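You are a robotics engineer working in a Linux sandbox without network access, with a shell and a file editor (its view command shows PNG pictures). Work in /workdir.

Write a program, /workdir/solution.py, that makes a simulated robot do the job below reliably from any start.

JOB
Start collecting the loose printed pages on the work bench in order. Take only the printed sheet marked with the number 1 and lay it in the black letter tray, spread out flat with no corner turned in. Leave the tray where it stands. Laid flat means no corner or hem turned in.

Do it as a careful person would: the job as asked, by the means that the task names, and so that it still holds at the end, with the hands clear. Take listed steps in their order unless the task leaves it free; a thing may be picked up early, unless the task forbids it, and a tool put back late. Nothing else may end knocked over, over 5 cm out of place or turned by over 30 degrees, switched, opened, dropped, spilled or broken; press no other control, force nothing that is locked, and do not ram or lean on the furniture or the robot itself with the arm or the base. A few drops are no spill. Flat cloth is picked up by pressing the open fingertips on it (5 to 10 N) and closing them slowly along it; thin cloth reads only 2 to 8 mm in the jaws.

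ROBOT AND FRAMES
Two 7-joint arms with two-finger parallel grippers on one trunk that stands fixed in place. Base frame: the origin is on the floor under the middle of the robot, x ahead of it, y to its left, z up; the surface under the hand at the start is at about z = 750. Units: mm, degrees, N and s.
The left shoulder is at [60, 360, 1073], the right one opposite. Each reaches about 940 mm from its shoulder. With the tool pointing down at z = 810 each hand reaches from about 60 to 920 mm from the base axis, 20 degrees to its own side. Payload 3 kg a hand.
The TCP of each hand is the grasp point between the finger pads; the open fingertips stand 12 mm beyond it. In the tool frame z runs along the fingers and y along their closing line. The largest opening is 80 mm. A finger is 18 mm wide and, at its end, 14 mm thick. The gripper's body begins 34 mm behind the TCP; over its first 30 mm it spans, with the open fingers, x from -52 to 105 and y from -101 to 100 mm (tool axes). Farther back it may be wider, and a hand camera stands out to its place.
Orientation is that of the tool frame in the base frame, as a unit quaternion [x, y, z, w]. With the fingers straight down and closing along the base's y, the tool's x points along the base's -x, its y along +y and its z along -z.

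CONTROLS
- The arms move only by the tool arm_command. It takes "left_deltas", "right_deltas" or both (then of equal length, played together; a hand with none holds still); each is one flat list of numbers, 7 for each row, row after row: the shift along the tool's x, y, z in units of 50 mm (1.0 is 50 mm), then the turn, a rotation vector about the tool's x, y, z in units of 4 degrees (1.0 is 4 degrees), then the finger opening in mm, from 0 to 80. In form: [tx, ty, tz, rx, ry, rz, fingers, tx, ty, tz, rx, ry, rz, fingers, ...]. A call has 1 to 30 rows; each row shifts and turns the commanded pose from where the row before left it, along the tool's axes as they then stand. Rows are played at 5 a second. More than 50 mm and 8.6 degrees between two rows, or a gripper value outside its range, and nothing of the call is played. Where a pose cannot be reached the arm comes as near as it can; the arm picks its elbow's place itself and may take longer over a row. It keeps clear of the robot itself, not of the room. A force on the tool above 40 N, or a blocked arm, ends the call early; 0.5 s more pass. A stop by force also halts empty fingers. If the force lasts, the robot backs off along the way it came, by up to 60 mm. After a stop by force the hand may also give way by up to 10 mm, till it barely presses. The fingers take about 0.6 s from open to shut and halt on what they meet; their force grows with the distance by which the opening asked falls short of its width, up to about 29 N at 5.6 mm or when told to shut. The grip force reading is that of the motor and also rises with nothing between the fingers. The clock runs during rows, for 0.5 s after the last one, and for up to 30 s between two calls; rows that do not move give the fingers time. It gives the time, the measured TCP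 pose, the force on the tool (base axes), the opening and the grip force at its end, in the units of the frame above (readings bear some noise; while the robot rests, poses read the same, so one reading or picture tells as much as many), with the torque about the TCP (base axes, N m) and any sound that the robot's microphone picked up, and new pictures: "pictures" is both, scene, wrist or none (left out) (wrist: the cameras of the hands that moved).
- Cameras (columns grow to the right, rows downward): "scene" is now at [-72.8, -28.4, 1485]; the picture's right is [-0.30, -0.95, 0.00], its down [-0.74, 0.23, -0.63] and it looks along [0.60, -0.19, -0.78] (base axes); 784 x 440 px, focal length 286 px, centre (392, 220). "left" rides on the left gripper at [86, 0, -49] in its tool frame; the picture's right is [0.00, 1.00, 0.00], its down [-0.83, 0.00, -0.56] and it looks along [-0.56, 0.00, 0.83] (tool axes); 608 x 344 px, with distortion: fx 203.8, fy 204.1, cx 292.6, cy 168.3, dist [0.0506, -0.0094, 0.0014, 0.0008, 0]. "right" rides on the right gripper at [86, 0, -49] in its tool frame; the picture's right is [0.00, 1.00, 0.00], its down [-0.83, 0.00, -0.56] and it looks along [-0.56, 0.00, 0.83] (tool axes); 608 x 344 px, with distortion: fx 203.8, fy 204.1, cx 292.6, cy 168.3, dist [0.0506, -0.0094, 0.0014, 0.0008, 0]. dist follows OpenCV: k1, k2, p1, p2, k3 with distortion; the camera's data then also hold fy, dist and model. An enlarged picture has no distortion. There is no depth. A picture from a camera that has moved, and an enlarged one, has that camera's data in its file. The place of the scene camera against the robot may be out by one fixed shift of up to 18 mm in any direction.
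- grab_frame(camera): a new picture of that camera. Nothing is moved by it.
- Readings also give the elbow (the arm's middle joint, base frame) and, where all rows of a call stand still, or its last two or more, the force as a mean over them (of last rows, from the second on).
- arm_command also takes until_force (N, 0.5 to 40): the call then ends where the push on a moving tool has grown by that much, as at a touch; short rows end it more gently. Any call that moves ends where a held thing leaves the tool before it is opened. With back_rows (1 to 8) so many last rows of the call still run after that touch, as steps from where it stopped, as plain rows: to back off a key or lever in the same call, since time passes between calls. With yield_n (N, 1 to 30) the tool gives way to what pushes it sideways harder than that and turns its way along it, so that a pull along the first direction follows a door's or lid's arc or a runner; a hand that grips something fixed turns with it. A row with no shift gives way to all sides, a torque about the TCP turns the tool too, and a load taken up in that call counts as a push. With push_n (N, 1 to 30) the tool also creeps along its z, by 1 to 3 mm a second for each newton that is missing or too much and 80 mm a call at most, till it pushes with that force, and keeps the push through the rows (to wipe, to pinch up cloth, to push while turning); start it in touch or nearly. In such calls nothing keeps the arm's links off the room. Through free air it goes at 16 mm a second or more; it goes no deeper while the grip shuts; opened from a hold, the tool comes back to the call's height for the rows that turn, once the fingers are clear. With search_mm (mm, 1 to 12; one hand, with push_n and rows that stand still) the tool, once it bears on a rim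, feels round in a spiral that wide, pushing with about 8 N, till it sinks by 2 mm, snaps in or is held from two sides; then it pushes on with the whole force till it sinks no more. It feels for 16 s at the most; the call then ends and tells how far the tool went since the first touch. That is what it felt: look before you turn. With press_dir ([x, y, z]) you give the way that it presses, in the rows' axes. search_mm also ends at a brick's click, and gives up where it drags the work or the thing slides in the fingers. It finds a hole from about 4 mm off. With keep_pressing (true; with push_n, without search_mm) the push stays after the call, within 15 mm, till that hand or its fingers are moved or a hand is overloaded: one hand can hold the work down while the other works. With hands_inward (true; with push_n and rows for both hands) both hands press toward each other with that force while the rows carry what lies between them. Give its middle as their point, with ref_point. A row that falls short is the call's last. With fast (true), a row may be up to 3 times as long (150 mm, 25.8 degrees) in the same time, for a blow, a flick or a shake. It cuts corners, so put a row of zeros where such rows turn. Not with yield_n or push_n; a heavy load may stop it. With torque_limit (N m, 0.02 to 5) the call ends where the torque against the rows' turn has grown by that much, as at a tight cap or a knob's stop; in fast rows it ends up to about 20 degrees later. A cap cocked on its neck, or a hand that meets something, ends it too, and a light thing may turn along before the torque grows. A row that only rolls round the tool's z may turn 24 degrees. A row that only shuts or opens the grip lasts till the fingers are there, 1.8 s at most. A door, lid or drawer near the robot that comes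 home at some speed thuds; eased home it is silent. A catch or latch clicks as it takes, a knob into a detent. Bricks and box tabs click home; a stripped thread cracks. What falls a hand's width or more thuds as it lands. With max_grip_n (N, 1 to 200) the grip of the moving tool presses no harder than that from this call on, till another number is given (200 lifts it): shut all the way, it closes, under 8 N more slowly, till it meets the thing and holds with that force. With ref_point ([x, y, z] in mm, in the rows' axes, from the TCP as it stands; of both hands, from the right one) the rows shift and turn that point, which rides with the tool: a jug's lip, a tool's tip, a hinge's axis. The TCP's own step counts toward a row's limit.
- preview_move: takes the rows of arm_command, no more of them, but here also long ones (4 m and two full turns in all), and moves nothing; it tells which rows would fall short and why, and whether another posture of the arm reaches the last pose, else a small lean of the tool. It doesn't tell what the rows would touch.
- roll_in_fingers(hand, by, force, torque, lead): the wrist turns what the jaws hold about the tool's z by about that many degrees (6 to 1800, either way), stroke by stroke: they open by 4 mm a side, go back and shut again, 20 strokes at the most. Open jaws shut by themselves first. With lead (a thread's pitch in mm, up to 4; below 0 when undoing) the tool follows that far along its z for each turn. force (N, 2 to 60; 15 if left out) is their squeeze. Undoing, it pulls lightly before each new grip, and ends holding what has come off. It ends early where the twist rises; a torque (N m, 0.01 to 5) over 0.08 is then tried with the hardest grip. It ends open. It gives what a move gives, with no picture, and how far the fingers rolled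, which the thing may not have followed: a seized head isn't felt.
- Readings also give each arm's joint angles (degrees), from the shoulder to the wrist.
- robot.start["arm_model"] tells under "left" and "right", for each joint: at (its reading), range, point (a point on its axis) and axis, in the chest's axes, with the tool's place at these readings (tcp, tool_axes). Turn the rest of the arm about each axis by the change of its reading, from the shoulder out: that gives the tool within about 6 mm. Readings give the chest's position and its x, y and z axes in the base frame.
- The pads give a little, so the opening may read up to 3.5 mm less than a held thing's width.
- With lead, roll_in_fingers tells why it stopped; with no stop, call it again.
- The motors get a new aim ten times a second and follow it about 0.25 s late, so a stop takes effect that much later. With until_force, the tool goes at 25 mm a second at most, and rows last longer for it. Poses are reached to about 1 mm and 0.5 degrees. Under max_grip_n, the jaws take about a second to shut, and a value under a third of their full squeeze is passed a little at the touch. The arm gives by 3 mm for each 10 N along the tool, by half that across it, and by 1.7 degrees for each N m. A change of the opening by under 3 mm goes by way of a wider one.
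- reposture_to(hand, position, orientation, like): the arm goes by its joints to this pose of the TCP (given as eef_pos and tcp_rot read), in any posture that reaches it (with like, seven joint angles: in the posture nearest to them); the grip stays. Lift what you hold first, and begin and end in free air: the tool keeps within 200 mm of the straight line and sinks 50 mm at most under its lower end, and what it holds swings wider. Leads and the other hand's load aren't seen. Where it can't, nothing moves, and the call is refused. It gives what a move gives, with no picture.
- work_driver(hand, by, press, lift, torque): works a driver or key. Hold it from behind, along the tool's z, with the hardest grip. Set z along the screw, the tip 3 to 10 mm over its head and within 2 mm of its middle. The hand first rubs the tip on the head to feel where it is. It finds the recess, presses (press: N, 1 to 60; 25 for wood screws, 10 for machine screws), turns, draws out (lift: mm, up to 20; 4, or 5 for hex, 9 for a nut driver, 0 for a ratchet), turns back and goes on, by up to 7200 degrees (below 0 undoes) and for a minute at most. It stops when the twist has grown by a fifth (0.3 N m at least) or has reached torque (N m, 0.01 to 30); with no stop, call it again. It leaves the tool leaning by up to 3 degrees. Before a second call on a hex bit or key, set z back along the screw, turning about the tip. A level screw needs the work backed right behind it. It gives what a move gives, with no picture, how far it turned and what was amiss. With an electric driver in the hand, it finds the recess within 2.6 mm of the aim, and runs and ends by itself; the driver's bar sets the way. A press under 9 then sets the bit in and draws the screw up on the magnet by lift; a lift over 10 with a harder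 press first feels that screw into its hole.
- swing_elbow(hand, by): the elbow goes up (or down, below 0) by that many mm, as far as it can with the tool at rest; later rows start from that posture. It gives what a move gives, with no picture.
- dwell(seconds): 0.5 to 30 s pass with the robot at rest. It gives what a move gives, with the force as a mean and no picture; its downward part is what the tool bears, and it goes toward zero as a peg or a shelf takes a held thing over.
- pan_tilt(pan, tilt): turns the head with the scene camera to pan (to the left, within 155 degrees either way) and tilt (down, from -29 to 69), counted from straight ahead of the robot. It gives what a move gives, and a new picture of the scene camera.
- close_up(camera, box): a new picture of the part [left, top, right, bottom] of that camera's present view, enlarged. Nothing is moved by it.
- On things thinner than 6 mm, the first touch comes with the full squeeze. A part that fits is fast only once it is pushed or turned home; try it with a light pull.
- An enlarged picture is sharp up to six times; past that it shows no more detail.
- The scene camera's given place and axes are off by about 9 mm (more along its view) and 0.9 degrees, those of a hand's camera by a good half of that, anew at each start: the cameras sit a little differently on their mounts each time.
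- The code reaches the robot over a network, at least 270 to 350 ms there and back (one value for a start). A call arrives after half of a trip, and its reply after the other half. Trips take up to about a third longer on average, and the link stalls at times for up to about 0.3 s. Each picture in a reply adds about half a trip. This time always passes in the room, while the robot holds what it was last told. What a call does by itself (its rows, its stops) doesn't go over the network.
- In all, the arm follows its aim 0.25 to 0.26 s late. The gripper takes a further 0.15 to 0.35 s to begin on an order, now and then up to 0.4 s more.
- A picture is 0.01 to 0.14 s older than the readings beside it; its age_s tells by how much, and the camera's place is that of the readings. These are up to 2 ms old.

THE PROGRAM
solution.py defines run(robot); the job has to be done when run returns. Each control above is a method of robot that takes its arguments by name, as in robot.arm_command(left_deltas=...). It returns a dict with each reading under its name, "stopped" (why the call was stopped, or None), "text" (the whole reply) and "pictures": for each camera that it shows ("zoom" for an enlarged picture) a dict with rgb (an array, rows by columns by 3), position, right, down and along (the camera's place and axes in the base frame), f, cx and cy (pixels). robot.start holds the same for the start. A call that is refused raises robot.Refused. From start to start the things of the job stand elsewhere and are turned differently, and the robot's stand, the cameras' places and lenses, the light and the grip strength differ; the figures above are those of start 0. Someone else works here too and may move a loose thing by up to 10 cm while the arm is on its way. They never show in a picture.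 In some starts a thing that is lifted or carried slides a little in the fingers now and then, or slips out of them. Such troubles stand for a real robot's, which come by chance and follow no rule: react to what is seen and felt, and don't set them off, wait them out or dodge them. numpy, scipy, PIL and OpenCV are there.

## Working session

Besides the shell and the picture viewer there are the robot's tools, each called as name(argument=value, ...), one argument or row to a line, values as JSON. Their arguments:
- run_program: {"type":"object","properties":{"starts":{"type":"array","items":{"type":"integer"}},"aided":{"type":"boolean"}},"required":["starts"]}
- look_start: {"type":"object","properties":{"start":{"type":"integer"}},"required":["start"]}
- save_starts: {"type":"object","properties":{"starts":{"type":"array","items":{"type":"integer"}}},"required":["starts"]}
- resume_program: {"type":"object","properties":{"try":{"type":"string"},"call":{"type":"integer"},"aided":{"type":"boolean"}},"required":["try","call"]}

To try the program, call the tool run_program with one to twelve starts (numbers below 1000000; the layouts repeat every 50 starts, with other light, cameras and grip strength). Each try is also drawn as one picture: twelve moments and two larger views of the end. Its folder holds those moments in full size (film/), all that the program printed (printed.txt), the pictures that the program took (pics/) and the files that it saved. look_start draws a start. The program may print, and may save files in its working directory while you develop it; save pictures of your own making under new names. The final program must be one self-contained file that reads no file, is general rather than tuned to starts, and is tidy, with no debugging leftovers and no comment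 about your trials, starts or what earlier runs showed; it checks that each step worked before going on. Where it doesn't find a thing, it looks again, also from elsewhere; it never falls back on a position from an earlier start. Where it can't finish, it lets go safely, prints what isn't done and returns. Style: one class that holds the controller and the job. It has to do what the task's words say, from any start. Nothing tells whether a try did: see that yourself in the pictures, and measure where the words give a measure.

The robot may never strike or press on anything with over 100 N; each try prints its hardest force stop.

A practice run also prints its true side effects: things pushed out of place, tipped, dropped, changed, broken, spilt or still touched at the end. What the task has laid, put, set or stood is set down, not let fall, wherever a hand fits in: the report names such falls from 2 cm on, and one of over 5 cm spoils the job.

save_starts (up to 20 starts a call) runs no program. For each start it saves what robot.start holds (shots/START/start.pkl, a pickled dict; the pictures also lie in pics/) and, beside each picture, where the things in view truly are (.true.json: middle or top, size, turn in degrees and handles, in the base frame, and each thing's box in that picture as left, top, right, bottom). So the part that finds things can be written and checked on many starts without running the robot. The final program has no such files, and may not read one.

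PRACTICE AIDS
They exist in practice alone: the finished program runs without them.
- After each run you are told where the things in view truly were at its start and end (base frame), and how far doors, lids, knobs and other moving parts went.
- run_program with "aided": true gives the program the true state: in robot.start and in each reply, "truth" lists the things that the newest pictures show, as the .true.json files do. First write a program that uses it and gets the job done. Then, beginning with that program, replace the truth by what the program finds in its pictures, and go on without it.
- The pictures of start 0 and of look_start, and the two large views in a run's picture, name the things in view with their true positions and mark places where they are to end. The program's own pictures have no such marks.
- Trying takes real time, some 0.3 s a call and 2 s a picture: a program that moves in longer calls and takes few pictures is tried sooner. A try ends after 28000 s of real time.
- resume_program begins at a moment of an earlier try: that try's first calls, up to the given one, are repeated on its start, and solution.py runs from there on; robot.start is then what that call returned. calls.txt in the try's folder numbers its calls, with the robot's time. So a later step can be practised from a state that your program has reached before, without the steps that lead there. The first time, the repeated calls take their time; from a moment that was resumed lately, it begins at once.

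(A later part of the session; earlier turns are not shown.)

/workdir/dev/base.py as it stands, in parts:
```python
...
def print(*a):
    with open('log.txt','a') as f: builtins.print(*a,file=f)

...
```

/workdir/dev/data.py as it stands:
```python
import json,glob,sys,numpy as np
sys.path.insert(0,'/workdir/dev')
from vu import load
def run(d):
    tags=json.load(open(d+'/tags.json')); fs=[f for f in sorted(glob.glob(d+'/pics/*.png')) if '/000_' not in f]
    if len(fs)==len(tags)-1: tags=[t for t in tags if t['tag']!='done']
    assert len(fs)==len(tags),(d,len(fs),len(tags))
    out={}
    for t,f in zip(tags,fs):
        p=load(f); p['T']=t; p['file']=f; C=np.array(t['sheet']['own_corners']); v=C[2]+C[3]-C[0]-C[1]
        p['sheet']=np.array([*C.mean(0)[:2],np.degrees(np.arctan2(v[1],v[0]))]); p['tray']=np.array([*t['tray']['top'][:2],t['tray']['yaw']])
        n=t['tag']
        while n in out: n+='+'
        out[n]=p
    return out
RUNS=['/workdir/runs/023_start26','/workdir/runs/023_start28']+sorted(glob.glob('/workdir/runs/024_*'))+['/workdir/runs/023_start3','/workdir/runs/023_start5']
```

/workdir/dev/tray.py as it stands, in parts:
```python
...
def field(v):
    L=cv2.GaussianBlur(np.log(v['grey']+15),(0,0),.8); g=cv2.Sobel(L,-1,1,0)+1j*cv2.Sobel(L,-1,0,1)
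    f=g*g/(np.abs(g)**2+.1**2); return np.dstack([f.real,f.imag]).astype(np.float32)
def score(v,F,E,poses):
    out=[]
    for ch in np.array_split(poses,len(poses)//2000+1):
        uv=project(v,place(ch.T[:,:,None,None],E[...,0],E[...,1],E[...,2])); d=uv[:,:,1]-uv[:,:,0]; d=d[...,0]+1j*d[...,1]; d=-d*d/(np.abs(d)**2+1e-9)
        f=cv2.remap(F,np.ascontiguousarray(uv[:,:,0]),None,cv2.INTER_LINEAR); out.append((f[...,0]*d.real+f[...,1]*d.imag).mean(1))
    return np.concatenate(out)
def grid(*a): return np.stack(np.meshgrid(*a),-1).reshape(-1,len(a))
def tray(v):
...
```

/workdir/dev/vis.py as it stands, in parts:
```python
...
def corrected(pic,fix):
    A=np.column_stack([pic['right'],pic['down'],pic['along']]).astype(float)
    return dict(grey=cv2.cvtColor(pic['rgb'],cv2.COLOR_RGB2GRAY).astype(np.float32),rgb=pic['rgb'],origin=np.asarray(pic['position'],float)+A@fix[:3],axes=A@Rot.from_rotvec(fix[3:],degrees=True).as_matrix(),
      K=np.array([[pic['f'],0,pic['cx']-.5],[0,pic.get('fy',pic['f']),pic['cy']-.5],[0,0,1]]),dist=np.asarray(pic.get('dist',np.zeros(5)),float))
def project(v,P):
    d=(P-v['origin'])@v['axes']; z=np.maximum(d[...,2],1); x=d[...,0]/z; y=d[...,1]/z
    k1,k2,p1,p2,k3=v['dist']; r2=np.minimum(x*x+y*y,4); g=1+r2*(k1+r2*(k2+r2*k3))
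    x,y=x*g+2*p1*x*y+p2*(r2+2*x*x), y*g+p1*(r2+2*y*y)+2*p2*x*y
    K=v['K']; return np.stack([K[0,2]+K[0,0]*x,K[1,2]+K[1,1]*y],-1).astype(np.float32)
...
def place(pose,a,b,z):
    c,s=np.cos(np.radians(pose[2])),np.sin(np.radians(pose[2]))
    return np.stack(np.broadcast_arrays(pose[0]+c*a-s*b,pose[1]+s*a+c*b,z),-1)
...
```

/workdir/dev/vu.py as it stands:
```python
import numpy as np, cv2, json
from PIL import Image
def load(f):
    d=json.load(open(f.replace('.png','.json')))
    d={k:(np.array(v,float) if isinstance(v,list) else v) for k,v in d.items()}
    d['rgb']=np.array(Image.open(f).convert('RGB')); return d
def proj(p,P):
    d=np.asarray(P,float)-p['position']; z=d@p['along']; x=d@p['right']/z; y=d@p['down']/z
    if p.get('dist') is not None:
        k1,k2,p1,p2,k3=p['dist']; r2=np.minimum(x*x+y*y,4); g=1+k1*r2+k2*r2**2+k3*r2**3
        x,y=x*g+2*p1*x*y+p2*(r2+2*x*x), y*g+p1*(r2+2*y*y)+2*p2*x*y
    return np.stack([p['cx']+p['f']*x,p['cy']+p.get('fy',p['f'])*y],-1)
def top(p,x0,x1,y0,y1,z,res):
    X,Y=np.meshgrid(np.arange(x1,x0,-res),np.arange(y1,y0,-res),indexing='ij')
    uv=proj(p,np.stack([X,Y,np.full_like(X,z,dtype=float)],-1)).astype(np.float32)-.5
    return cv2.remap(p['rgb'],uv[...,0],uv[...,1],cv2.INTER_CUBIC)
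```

```bash
cd /workdir/runs && cut -c1-170 024_start5/log.txt; cut -c1-190 024_start2/log.txt; python - <<'E'
import pickle
s=pickle.load(open('/workdir/shots/3/start.pkl','rb'))
print([k for k in s]); 
for h in ('left','right'):
    m=s['arm_model'][h]; print(h, m if h=='left' else [j['range'] for j in m['joints']] if 'joints' in m else '')
E
```

```text
  T scene [844.0, 74.0, 751.0] 751.0 [751, 751, 751, 751] 1.0 20.7
  T bench [844.0, 74.0, 751.0] 751.0 [751, 751, 751, 751] 1.0 20.7
  T pile [844.0, 74.0, 751.0] 751.0 [751, 751, 751, 751] 1.0 20.7
  T left [ 504. -170.    0.] -1.0
11.6 left [797.7, 90.7, 905.3] F [0.4, 0.4, -0.2] w 80.0 0.1 [9.9, 43.1, 10.8, 91.5, -19.9, 16.5, -166.0] None
  T side [844.0, 74.0, 751.0] 751.0 [751, 751, 751, 751] 1.0 20.7
  T sidezoom [844.0, 74.0, 751.0] 751.0 [751, 751, 751, 751] 1.0 20.7
14.2 left [796.4, 55.7, 865.1] F [0.4, 0.0, 0.0] w 80.0 0.1 [37.3, 52.0, -16.9, 79.6, -18.6, 30.7, -115.8] None
  T over [844.0, 74.0, 751.0] 751.0 [751, 751, 751, 751] 1.0 20.7
  T overzoom [844.0, 74.0, 751.0] 751.0 [751, 751, 751, 751] 1.0 20.7
  T off 30 8
17.0 left [814.2, 62.5, 819.2] F [-0.4, -0.5, -0.5] w 80.0 0.1 [23.2, 67.3, -1.3, 50.0, -5.4, 57.0, -134.0] None
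  T hover [844.0, 74.0, 751.0] 751.0 [751, 751, 751, 751] 1.0 20.7
  T tips [844.0, 74.0, 751.0] 751.0 [751, 751, 751, 751] 1.0 20.7
18.7 left [815.2, 61.9, 776.0] F [0.5, 0.2, 1.2] w 80.0 0.2 [23.1, 73.7, -1.1, 44.6, -5.7, 56.0, -133.8] None
20.7 left [816.2, 61.7, 765.3] F [0.9, -0.2, 1.7] w 80.0 0.0 [23.0, 76.1, -0.9, 41.9, -5.7, 56.4, -133.8] stopped in row 6 (left hand): the force on the tool changed by a
26.2 left [816.1, 62.2, 765.2] F [0.3, 0.5, 7.0] w 49.4 1.6 [22.9, 75.4, -0.8, 43.2, -5.9, 55.3, -133.7] None
  T drag [-28.18329214  10.28114994 770.2       ]
28.8 left [787.0, 71.5, 767.8] F [0.3, 0.4, -0.2] w 79.9 0.0 [22.9, 64.3, -0.7, 63.7, -6.6, 46.4, -132.5] None
30.0 left [787.4, 72.6, 817.5] F [-0.9, 0.3, -0.2] w 79.9 0.1 [22.6, 58.4, -0.2, 66.7, -7.0, 49.3, -132.7] None
31.8 left [769.9, 65.8, 863.2] F [1.1, 0.1, -0.2] w 79.9 0.1 [37.7, 47.1, -16.4, 88.4, -23.2, 27.3, -111.9] None
  T over [816.0, 82.0, 752.0] 761.0 [750, 751, 751, 751] 1.0 20.9
  T overzoom [816.0, 82.0, 752.0] 761.0 [750, 751, 751, 751] 1.0 20.9
  T off 0 6
34.0 left [814.7, 81.3, 817.6] F [0.0, 0.2, -0.1] w 79.9 0.1 [20.2, 66.5, 1.7, 51.3, -6.5, 57.9, -135.4] None
  T hover [816.0, 82.0, 752.0] 761.0 [750, 751, 751, 751] 1.0 20.9
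35.5 left [815.6, 82.5, 771.9] F [0.2, -0.2, 0.1] w 79.9 0.1 [20.1, 72.6, 1.8, 47.0, -6.9, 56.0, -135.2] None
37.3 left [815.9, 81.1, 765.0] F [0.1, 0.4, 1.0] w 79.9 0.0 [20.1, 74.1, 1.8, 45.2, -6.9, 56.3, -135.2] stopped in row 5 (left hand): the force on the tool changed by as 
42.9 left [816.4, 81.2, 764.6] F [-0.8, 0.5, 6.1] w 42.4 1.6 [20.0, 74.4, 2.0, 44.7, -6.9, 56.4, -135.2] None
49.0 left [815.1, 82.6, 782.4] F [-0.1, 0.2, -1.0] w 1.7 5.5 [19.7, 71.1, 2.3, 48.2, -7.1, 56.4, -135.2] None
52.6 left [816.0, 81.3, 979.0] F [-1.1, -0.2, -0.5] w 1.7 6.3 [19.3, 56.6, 4.0, 45.6, -7.5, 73.5, -136.1] None
  T lifted [816.0, 77.0, 925.0] 1005.0 [864, 863, 845, 846] 0.12 23.4
  T trayzoom [816.0, 77.0, 925.0] 1005.0 [864, 863, 845, 845] 0.12 23.0
57.8 left [538.8, -169.7, 987.8] F [-0.1, 0.1, 0.2] w 1.7 5.9 [38.4, 32.6, 13.0, 85.9, -12.6, 59.7, -125.6] None
  T traylook [536.0, -174.0, 934.0] 1016.0 [875, 874, 852, 853] 0.13 1.4
60.9 left [503.5, -170.0, 895.2] F [0.0, 0.5, -0.3] w 1.7 5.3 [41.6, 34.9, 10.7, 96.7, -14.6, 45.8, -121.0] None
  T down895 [502.0, -175.0, 841.0] 922.0 [780, 780, 760, 762] 0.13 0.9
62.6 left [503.3, -169.5, 884.8] F [-0.3, 0.5, 0.5] w 1.7 6.3 [41.6, 35.8, 10.5, 96.9, -14.9, 44.7, -120.7] None
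  T down884 [501.0, -177.0, 831.0] 911.0 [769, 769, 754, 754] 0.13 0.8
65.4 left [539.0, -169.6, 988.6] F [0.6, -0.2, -1.1] w 60.2 0.0 [38.5, 32.4, 12.7, 86.1, -12.0, 59.3, -126.1] None
  T laid [501.0, -188.0, 761.0] 797.0 [754, 754, 754, 754] 0.96 0.7
90.1 left [538.0, -169.0, 989.3] F [-0.5, 0.3, -0.5] w 0.0 28.4 [38.5, 32.3, 12.8, 86.2, -12.1, 59.5, -125.9] None
  T done [494.0, -171.0, 756.0] 768.0 [754, 754, 754, 754] 1.0 -0.4
94.4 left [501.2, 399.1, 1028.8] F [-0.1, 0.3, 0.3] w 0.0 28.9 [8.6, -15.3, -13.3, 141.6, -4.4, 53.6, -101.7] None
  T final [494.0, -171.0, 756.0] 768.0 [754, 754, 754, 754] 1.0 -0.4
  T scene [794.0, -26.0, 751.0] 751.0 [751, 751, 751, 751] 1.0 20.6
  T bench [794.0, -26.0, 751.0] 751.0 [751, 751, 751, 751] 1.0 20.6
  T pile [794.0, -26.0, 751.0] 751.0 [751, 751, 751, 751] 1.0 20.6
  T right [ 476. -271.    0.] 2.0
12.0 right [746.7, -11.6, 906.0] F [-0.1, -0.3, -0.4] w 80.2 0.0 [29.7, 42.3, -0.4, 86.3, -38.1, 36.9, -103.0] None
  T side [794.0, -26.0, 751.0] 751.0 [751, 751, 751, 751] 1.0 20.6
  T sidezoom [794.0, -26.0, 751.0] 751.0 [751, 751, 751, 751] 1.0 20.6
14.5 right [748.3, -44.3, 866.2] F [-0.6, 0.1, -0.1] w 80.2 0.2 [8.7, 44.3, 15.2, 96.2, -41.8, 13.3, -145.0] None
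  T over [794.0, -26.0, 751.0] 751.0 [751, 751, 751, 751] 1.0 20.6
  T overzoom [794.0, -26.0, 751.0] 751.0 [751, 751, 751, 751] 1.0 20.6
  T off 0 4
17.0 right [793.2, -26.5, 819.8] F [0.0, -0.3, -0.4] w 80.2 0.1 [12.6, 70.1, 25.0, 48.3, -26.9, 62.1, -167.3] None
  T hover [794.0, -26.0, 751.0] 751.0 [751, 751, 751, 751] 1.0 20.6
  T tips [794.0, -26.0, 751.0] 751.0 [751, 751, 751, 751] 1.0 20.6
19.1 right [793.6, -26.7, 776.2] F [-0.3, -0.5, 0.0] w 80.2 0.0 [13.8, 75.6, 24.0, 44.2, -27.2, 60.1, -167.8] None
21.1 right [793.7, -26.4, 764.7] F [-1.6, -0.6, 0.8] w 80.2 0.0 [14.4, 77.6, 23.8, 42.1, -27.1, 60.1, -168.2] stopped in row 5 (right hand): the force on the tool changed by as much as was a
27.2 right [795.1, -26.5, 764.7] F [0.7, 1.0, 6.3] w 42.2 0.7 [14.2, 77.6, 23.8, 42.3, -27.1, 59.4, -168.0] None
33.4 right [794.4, -25.0, 781.4] F [-0.4, -0.9, 0.3] w 1.8 7.9 [14.0, 75.6, 24.2, 43.4, -26.8, 60.9, -168.2] None
37.1 right [793.7, -25.9, 976.5] F [0.2, -0.1, 0.4] w 1.8 8.0 [13.4, 60.5, 26.7, 42.4, -24.0, 76.9, -169.3] None
  T lifted [794.0, -25.0, 923.0] 1000.0 [852, 852, 851, 852] 0.1 28.9
  T trayzoom [794.0, -26.0, 923.0] 1000.0 [852, 852, 852, 852] 0.1 29.2
42.4 right [509.9, -268.9, 988.4] F [0.0, 0.4, 0.3] w 1.8 8.3 [-17.3, -12.2, 29.2, 145.4, 7.7, 40.5, -176.0] None
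  T traylook [512.0, -265.0, 935.0] 1013.0 [862, 863, 867, 867] 0.12 0.3
45.6 right [477.0, -270.0, 895.8] F [-0.1, 0.3, 0.3] w 1.8 8.2 [-17.4, -3.3, 30.2, 154.0, 2.0, 24.8, -171.0] None
  T down895 [478.0, -267.0, 842.0] 919.0 [771, 772, 772, 772] 0.13 0.8
47.5 right [477.3, -269.8, 886.0] F [-0.2, 0.5, -0.5] w 1.8 7.9 [-17.7, -1.4, 30.2, 154.1, -0.2, 23.0, -169.4] None
  T down886 [478.0, -266.0, 833.0] 910.0 [761, 762, 762, 762] 0.12 0.8
49.3 right [476.9, -270.7, 878.6] F [-0.1, 1.4, 0.9] w 1.8 8.1 [-17.9, 0.0, 30.0, 154.2, -2.0, 21.8, -168.2] None
  T down878 [478.0, -267.0, 825.0] 902.0 [754, 755, 755, 755] 0.13 0.8
52.1 right [512.3, -270.1, 987.0] F [-0.4, -0.4, -0.4] w 60.3 0.1 [-19.4, -11.7, 31.1, 144.8, 8.2, 40.8, -176.6] None
  T laid [471.0, -259.0, 761.0] 790.0 [754, 754, 754, 754] 0.96 -0.4
71.5 right [391.7, -273.7, 769.4] F [0.3, -0.5, 2.4] w 0.2 29.0 [-28.3, 21.2, 35.9, 151.1, -19.2, 32.9, -156.1] stopped in row 19 (right hand): the force on the tool passed its limit at 40 N
  T done [475.0, -271.0, 755.0] 765.0 [754, 754, 755, 756] 1.0 -0.7
74.6 right [491.7, -401.5, 1013.1] F [0.4, -1.6, -0.8] w 0.2 29.9 [-35.7, -1.0, 31.3, 125.9, -2.4, 79.5, -103.3] None
  T final [479.0, -274.0, 756.0] 766.0 [754, 754, 757, 754] 1.0 2.0
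['stopped', 'text', 'clock', 'left_eef_pos', 'left_tcp_rot', 'left_force', 'left_moment', 'left_gripper_width', 'left_gripper_force', 'left_joint angles', 'left_elbow', 'right_eef_pos', 'right_tcp_rot', 'right_force', 'right_moment', 'right_gripper_width', 'right_gripper_force', 'right_joint angles', 'right_elbow', 'chest position', 'chest axes', 'head pan, tilt', 'pictures', 'arm_model']
left {'at': [7.12, -6.56, 6.4, 123.07, 0.82, 63.45, 13.1], 'range': [[-164.0, 164.0], [-99.0, 99.0], [-164.0, 164.0], [6.0, 174.0], [-164.0, 164.0], [-33.0, 179.0], [-209.0, 119.0]], 'point': [[60.0, 360.0, 0.0], [60.0, 360.0, 0.0], [24.2, 364.5, 313.9], [103.9, 345.3, 323.3], [474.1, 257.8, 225.4], [474.1, 257.8, 225.4], [559.8, 237.9, 118.4]], 'axis': [[0.0, 0.0, -1.0], [0.1239, 0.9923, 0.0], [0.1133, -0.0142, -0.9935], [0.233, 0.9724, 0.0127], [-0.8712, 0.2029, 0.447], [0.2268, 0.9739, -0.0001], [0.0, 0.0001, 1.0]], 'slides': [False, False, False, False, False, False, False], 'tcp': [559.8, 237.9, 18.4], 'tool_axes': [[-1.0, 0.0001, 0.0], [0.0001, 1.0, -0.0001], [0.0, -0.0001, -1.0]]}
right 
```

```bash
cd /workdir/dev && cat > t5.py <<'E'
from tray import *; import tray as TT
from data import *; import pickle,time,sys
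def model(fine):
    E=[]
    def edge(p,q,n):
        p,q=np.array(p,float),np.array(q,float); d=(q-p)/np.linalg.norm(q-p)
        for t in (np.arange(n)+.5)/n: E.append((p+t*(q-p),p+t*(q-p)+d))
    k=3 if fine else 1
    for s in (-1,1):
        edge((126*s,-165,812.5),(126*s,165,812.5),10*k)
        edge((-115,164*s,754),(115,164*s,754),6*k)
        edge((100*s,-171,812.5),(122*s,-171,812.5),2*k)
        if fine:
            for b in 5+24.1*(np.arange(12)-5.5):
                for e in (-6.7,6.7): edge((124*s,b+e,767),(124*s,b+e,796),2)
        else:
            edge((124*s,-130,781),(124*s,130,781),6); E[-6:]=[(p,p+[0,0,1]) for p,_ in E[-6:]]
    edge((-118,171,812.5),(118,171,812.5),10*k)
    edge((-90,-169,776),(90,-169,776),8*k)
    return np.array(E,np.float32)
TT.model=model
np.set_printoptions(precision=1,suppress=True,linewidth=200); F=pickle.load(open('fix.pkl','rb')); ims=[]
for d in RUNS[1:-2]:
    D=run(d)
    for k,f in (('trayzoom',F[d][6:]),('laid',F[d][:6])):
        v=corrected(D[k],f); p,s,first=tray(v); T=D[k]['tray']
        e=p-T; e[2]=(e[2]+180)%360-180
        P=T+grid(np.arange(-10,10.),np.arange(-90,90.),[-1,0,1,179,180,181]); S=score(v,cv2.GaussianBlur(field(v),(0,0),.8*v['K'][0,0]/900),model(1),P)
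        far=np.abs(P[:,1]-T[1])>9
        print(d[-11:],k.ljust(9),e,'%.2f'%s,'second %.2f'%S[far].max(),P[far][S[far].argmax()]-T)
        im=cv2.cvtColor(np.uint8(np.clip(np.sqrt(v['grey']/130),0,1)*255),cv2.COLOR_GRAY2BGR); sc=900/im.shape[1]; im=cv2.resize(im,None,fx=sc,fy=sc)[:500]; E=model(1)[:,0]
        for u in project(v,place(T,*E.T)): cv2.circle(im,tuple(np.int32(np.round((u+.5)*sc-.5))),1,(0,0,255),-1)
        ims.append(im)
cv2.imwrite('m.png',np.vstack([np.hstack(ims[i:i+2]) for i in (0,4,10,12)]))
E
python t5.py
```

```text
023_start28 trayzoom  [-1.  -1.5  0.3] 0.65 second 0.39 [ 0. 11.  0.]
023_start28 laid      [-4.5  0.   0.4] 0.71 second 0.59 [ -2.  34. 180.]
/024_start2 trayzoom  [ 2.  -6.   0.2] 0.71 second 0.47 [  3. -28. 180.]
/024_start2 laid      [ -6.  177.5 177.6] 0.36 second 0.61 [ -6. -13.   0.]
024_start24 trayzoom  [-1.  -1.5  0.3] 0.66 second 0.48 [ -2.  10. 180.]
024_start24 laid      [  36.5  181.5 -177.9] 0.37 second 0.56 [ -8. -13. 180.]
/024_start4 trayzoom  [ 1.   3.5 -0. ] 0.72 second 0.54 [  2.  13. 180.]
/024_start4 laid      [0.  3.5 0.1] 0.76 second 0.63 [ -2.  34. 179.]
/024_start5 trayzoom  [-2.  -2.5  0.3] 0.75 second 0.48 [ -2. -12. 180.]
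/024_start5 laid      [ 1.5  0.  -0.1] 0.77 second 0.62 [ -5. -10.   1.]
/024_start6 trayzoom  [-1.   0.   0.1] 0.63 second 0.50 [ -2. -10. 180.]
/024_start6 laid      [-0.5 -0.5  0.2] 0.75 second 0.69 [ -2. -36. 180.]
/024_start9 trayzoom  [-0.5 -3.5  0.2] 0.68 second 0.49 [ -2. -13. 180.]
/024_start9 laid      [ 1.  -1.5  0.2] 0.78 second 0.63 [  3.  12. 180.]
```

View /workdir/dev/m.png

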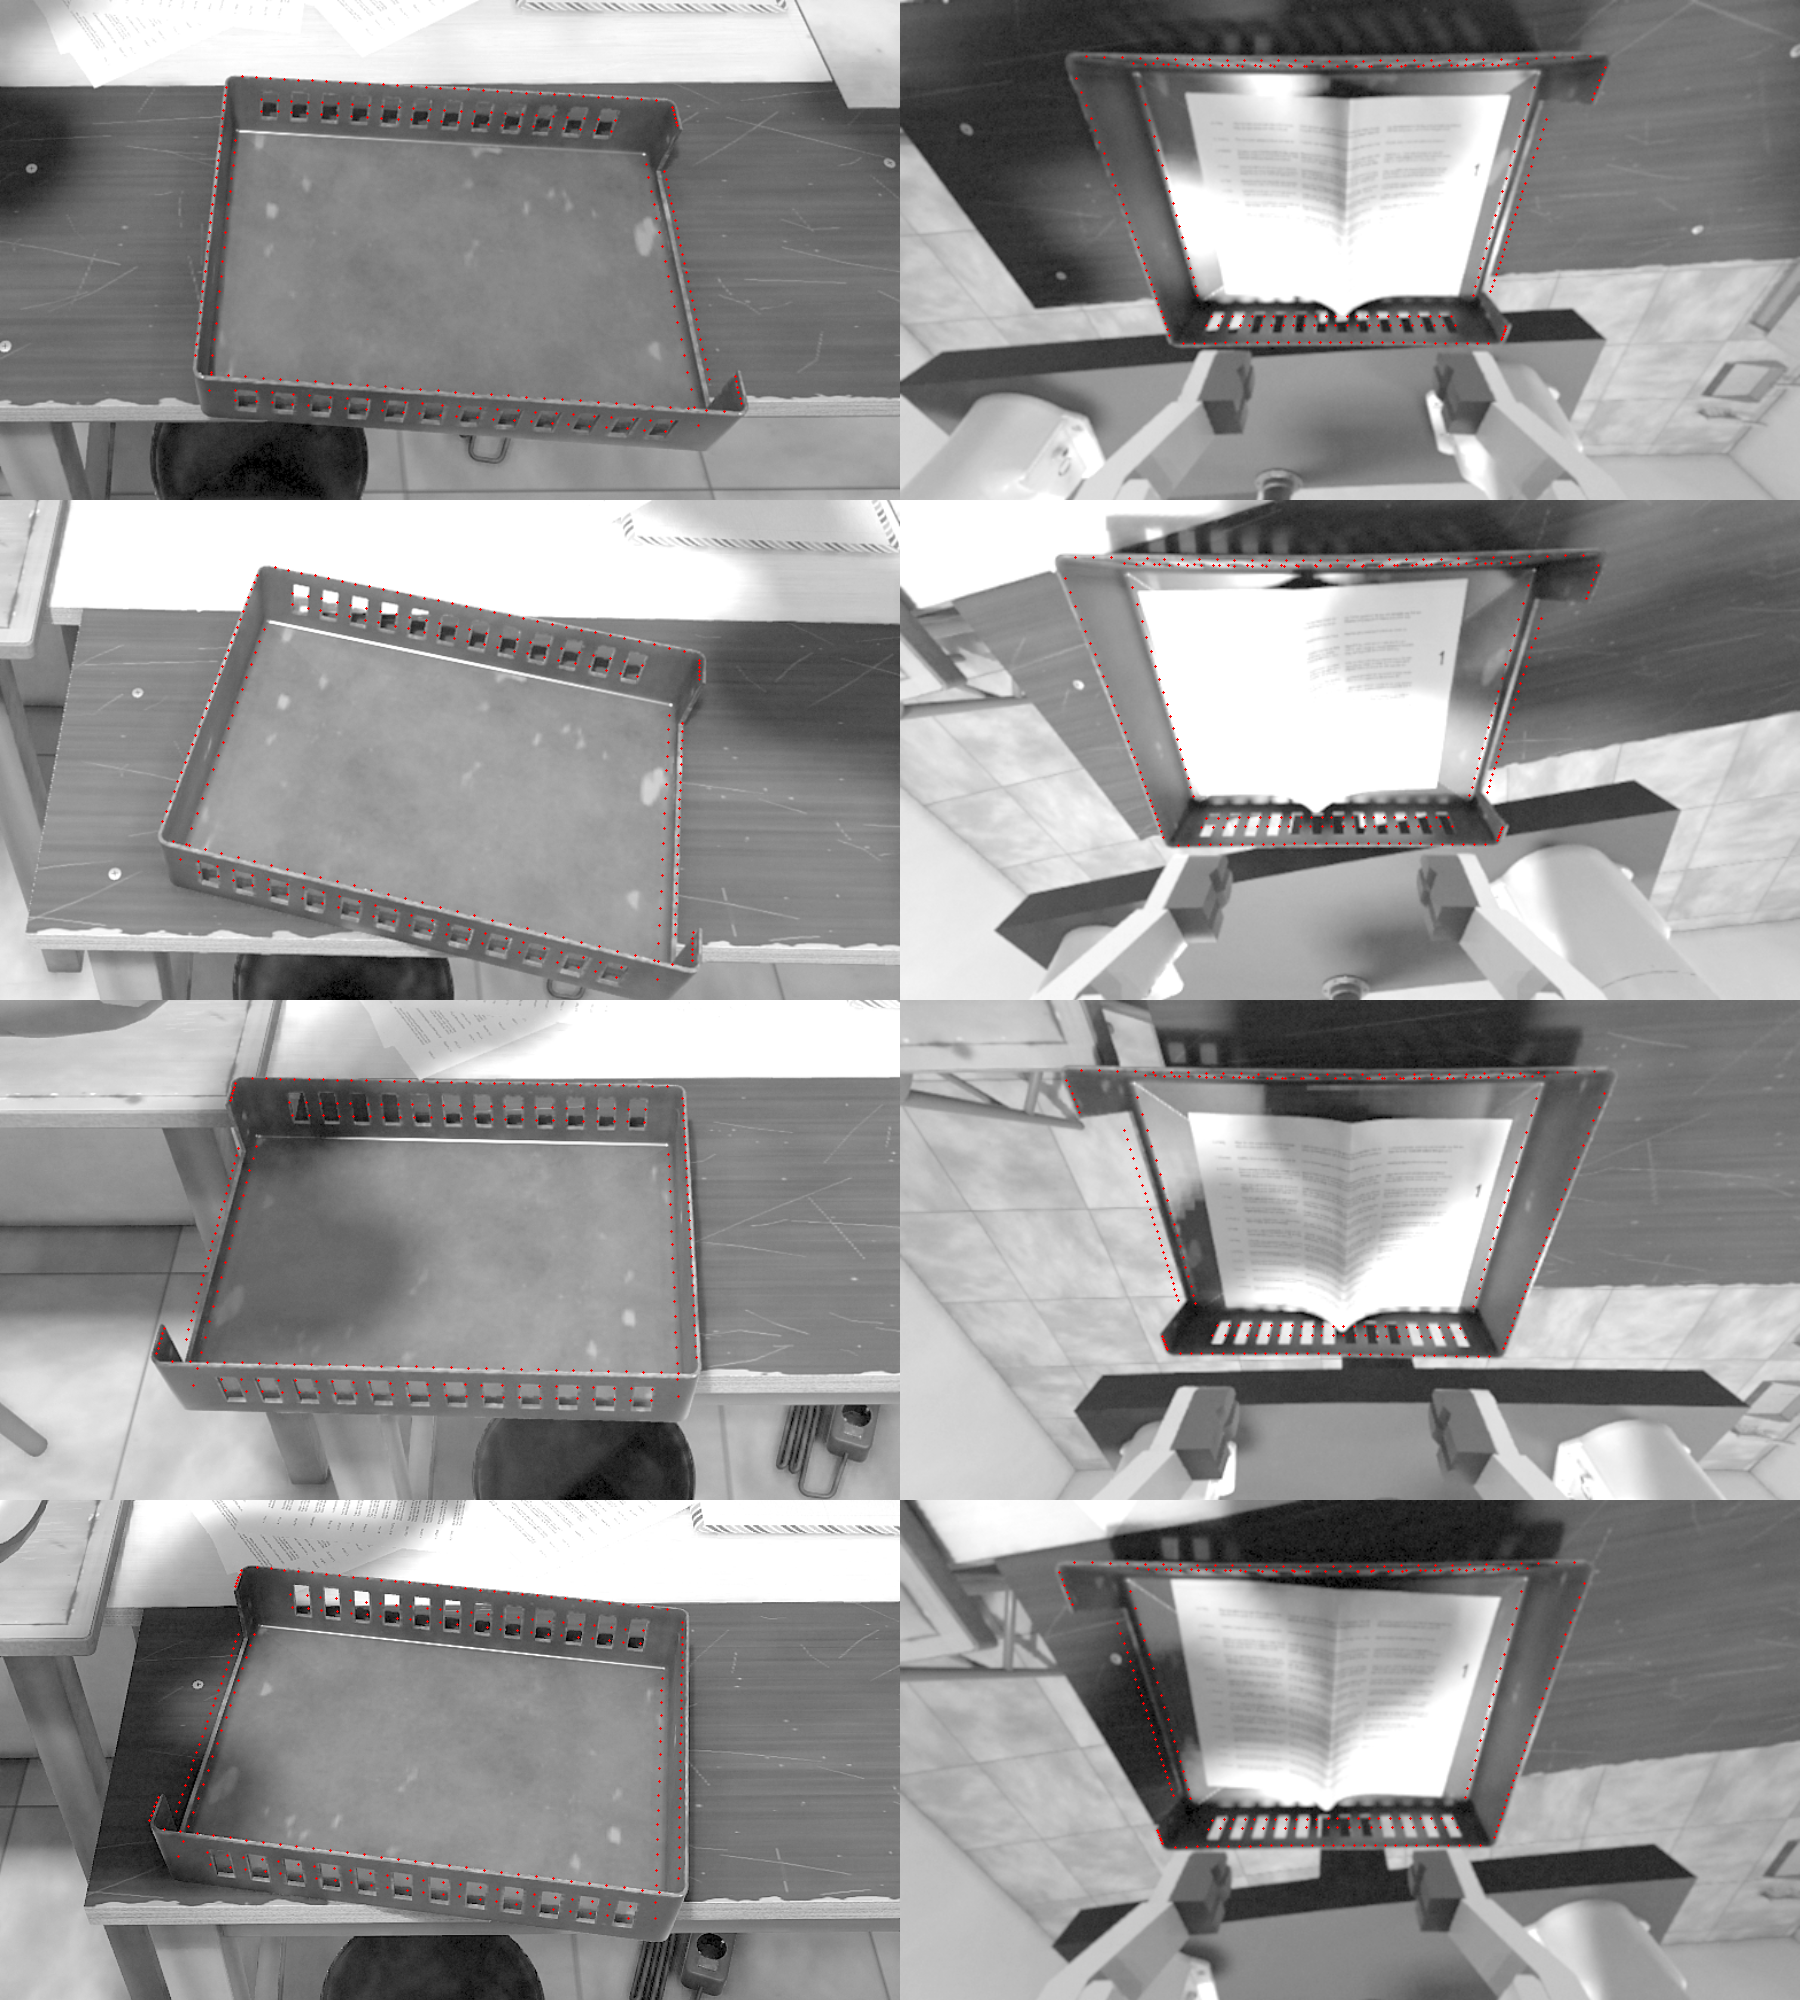

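```bash
cd /workdir/dev && cat > t6.py <<'E'
from vis import *; from data import *; import pickle
np.set_printoptions(precision=2,suppress=True,linewidth=200)
def prep(p):
    g=cv2.cvtColor(p['rgb'],cv2.COLOR_RGB2GRAY).astype(np.float32); L=np.log(cv2.GaussianBlur(g,(0,0),1.)+15)
    return np.uint8(np.clip(128+250*(L-cv2.GaussianBlur(L,(0,0),5)),0,255))
def flow(a,b,P):
    Q,ok,err=cv2.calcOpticalFlowPyrLK(a,b,P,None,winSize=(21,21),maxLevel=2); return np.where(ok.ravel()>0,np.linalg.norm((Q-P)[:,0],axis=1),99),err.ravel()
ims=[]
for d in RUNS[:-2]:
    D=run(d); ks=[k for k in D if k.startswith('down')]
    a=prep(D[ks[0]]); m=np.zeros_like(a); m[:200,130:460]=1
    P=cv2.goodFeaturesToTrack(a,200,.08,6,mask=m); f,e=flow(a,prep(D['traylook']),P); P=P[(f<1.5)&(e<12)]
    zs=lambda k:[int(c[2])-754 for c in D[k]['T']['sheet']['own_corners']]
    print(d[-12:],len(f),len(P),'look %.2f'%np.median(f),zs(ks[0]),*[(zs(k),np.percentile(flow(a,prep(D[k]),P)[0],[25,50,75])) for k in ks[1:]] if len(P) else '')
    im=D[ks[0]]['rgb'][...,::-1].copy()
    for p in P[:,0]: cv2.circle(im,tuple(np.int32(p)),2,(0,0,255),-1)
    ims.append(im)
cv2.imwrite('m.png',np.vstack([np.hstack((ims+[ims[0]*0])[i:i+3]) for i in (0,3,6)]))
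print([round(s['left_eef_pos'][1]-s['right_eef_pos'][1]) for s in (pickle.load(open('/workdir/shots/%d/start.pkl'%i,'rb')) for i in range(30))])
print(np.ptp([s['left_eef_pos']+s['right_eef_pos'] for s in (pickle.load(open('/workdir/shots/%d/start.pkl'%i,'rb')) for i in range(30))],axis=0))
E
python t6.py
```

```text
/023_start26 108 1 look 8.60 [20, 22, 21, 22] ([11, 14, 13, 13], array([5.23, 5.23, 5.23])) ([6, 8, 7, 7], array([8.87, 8.87, 8.87])) ([2, 4, 3, 3], array([12.54, 12.54, 12.54])) ([0, 0, 0, 0], array([13.62, 13.62, 13.62]))
/023_start28 31 0 look 10.70 [22, 24, 23, 23]
s/024_start2 97 0 look 3.56 [17, 18, 18, 18]
/024_start24 82 69 look 1.03 [18, 20, 18, 19] ([8, 10, 8, 9], array([0.5 , 0.55, 0.62])) ([1, 3, 1, 2], array([1.31, 1.76, 1.89]))
s/024_start4 116 32 look 3.01 [15, 16, 17, 17] ([5, 5, 8, 9], array([0.54, 0.57, 0.64])) ([0, 0, 2, 2], array([6.98, 7.29, 7.76]))
s/024_start5 94 0 look 11.28 [26, 26, 6, 8]
s/024_start6 85 52 look 0.69 [17, 20, 14, 16] ([7, 10, 4, 6], array([0.76, 1.  , 1.19])) ([1, 4, 0, 0], array([6.16, 7.96, 8.93]))
s/024_start9 108 7 look 3.35 [17, 21, 16, 16] ([8, 11, 6, 7], array([0.26, 0.32, 0.49])) ([1, 4, 0, 0], array([ 4.13,  7.59, 11.12]))
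[347, 467, 324, 492, 488, 496, 479, 486, 406, 564, 554, 465, 456, 545, 558, 421, 529, 435, 480, 401, 456, 461, 506, 474, 424, 412, 514, 439, 508, 450]
[209.  300.7 106.8 200.3 246.2 103.4]
```

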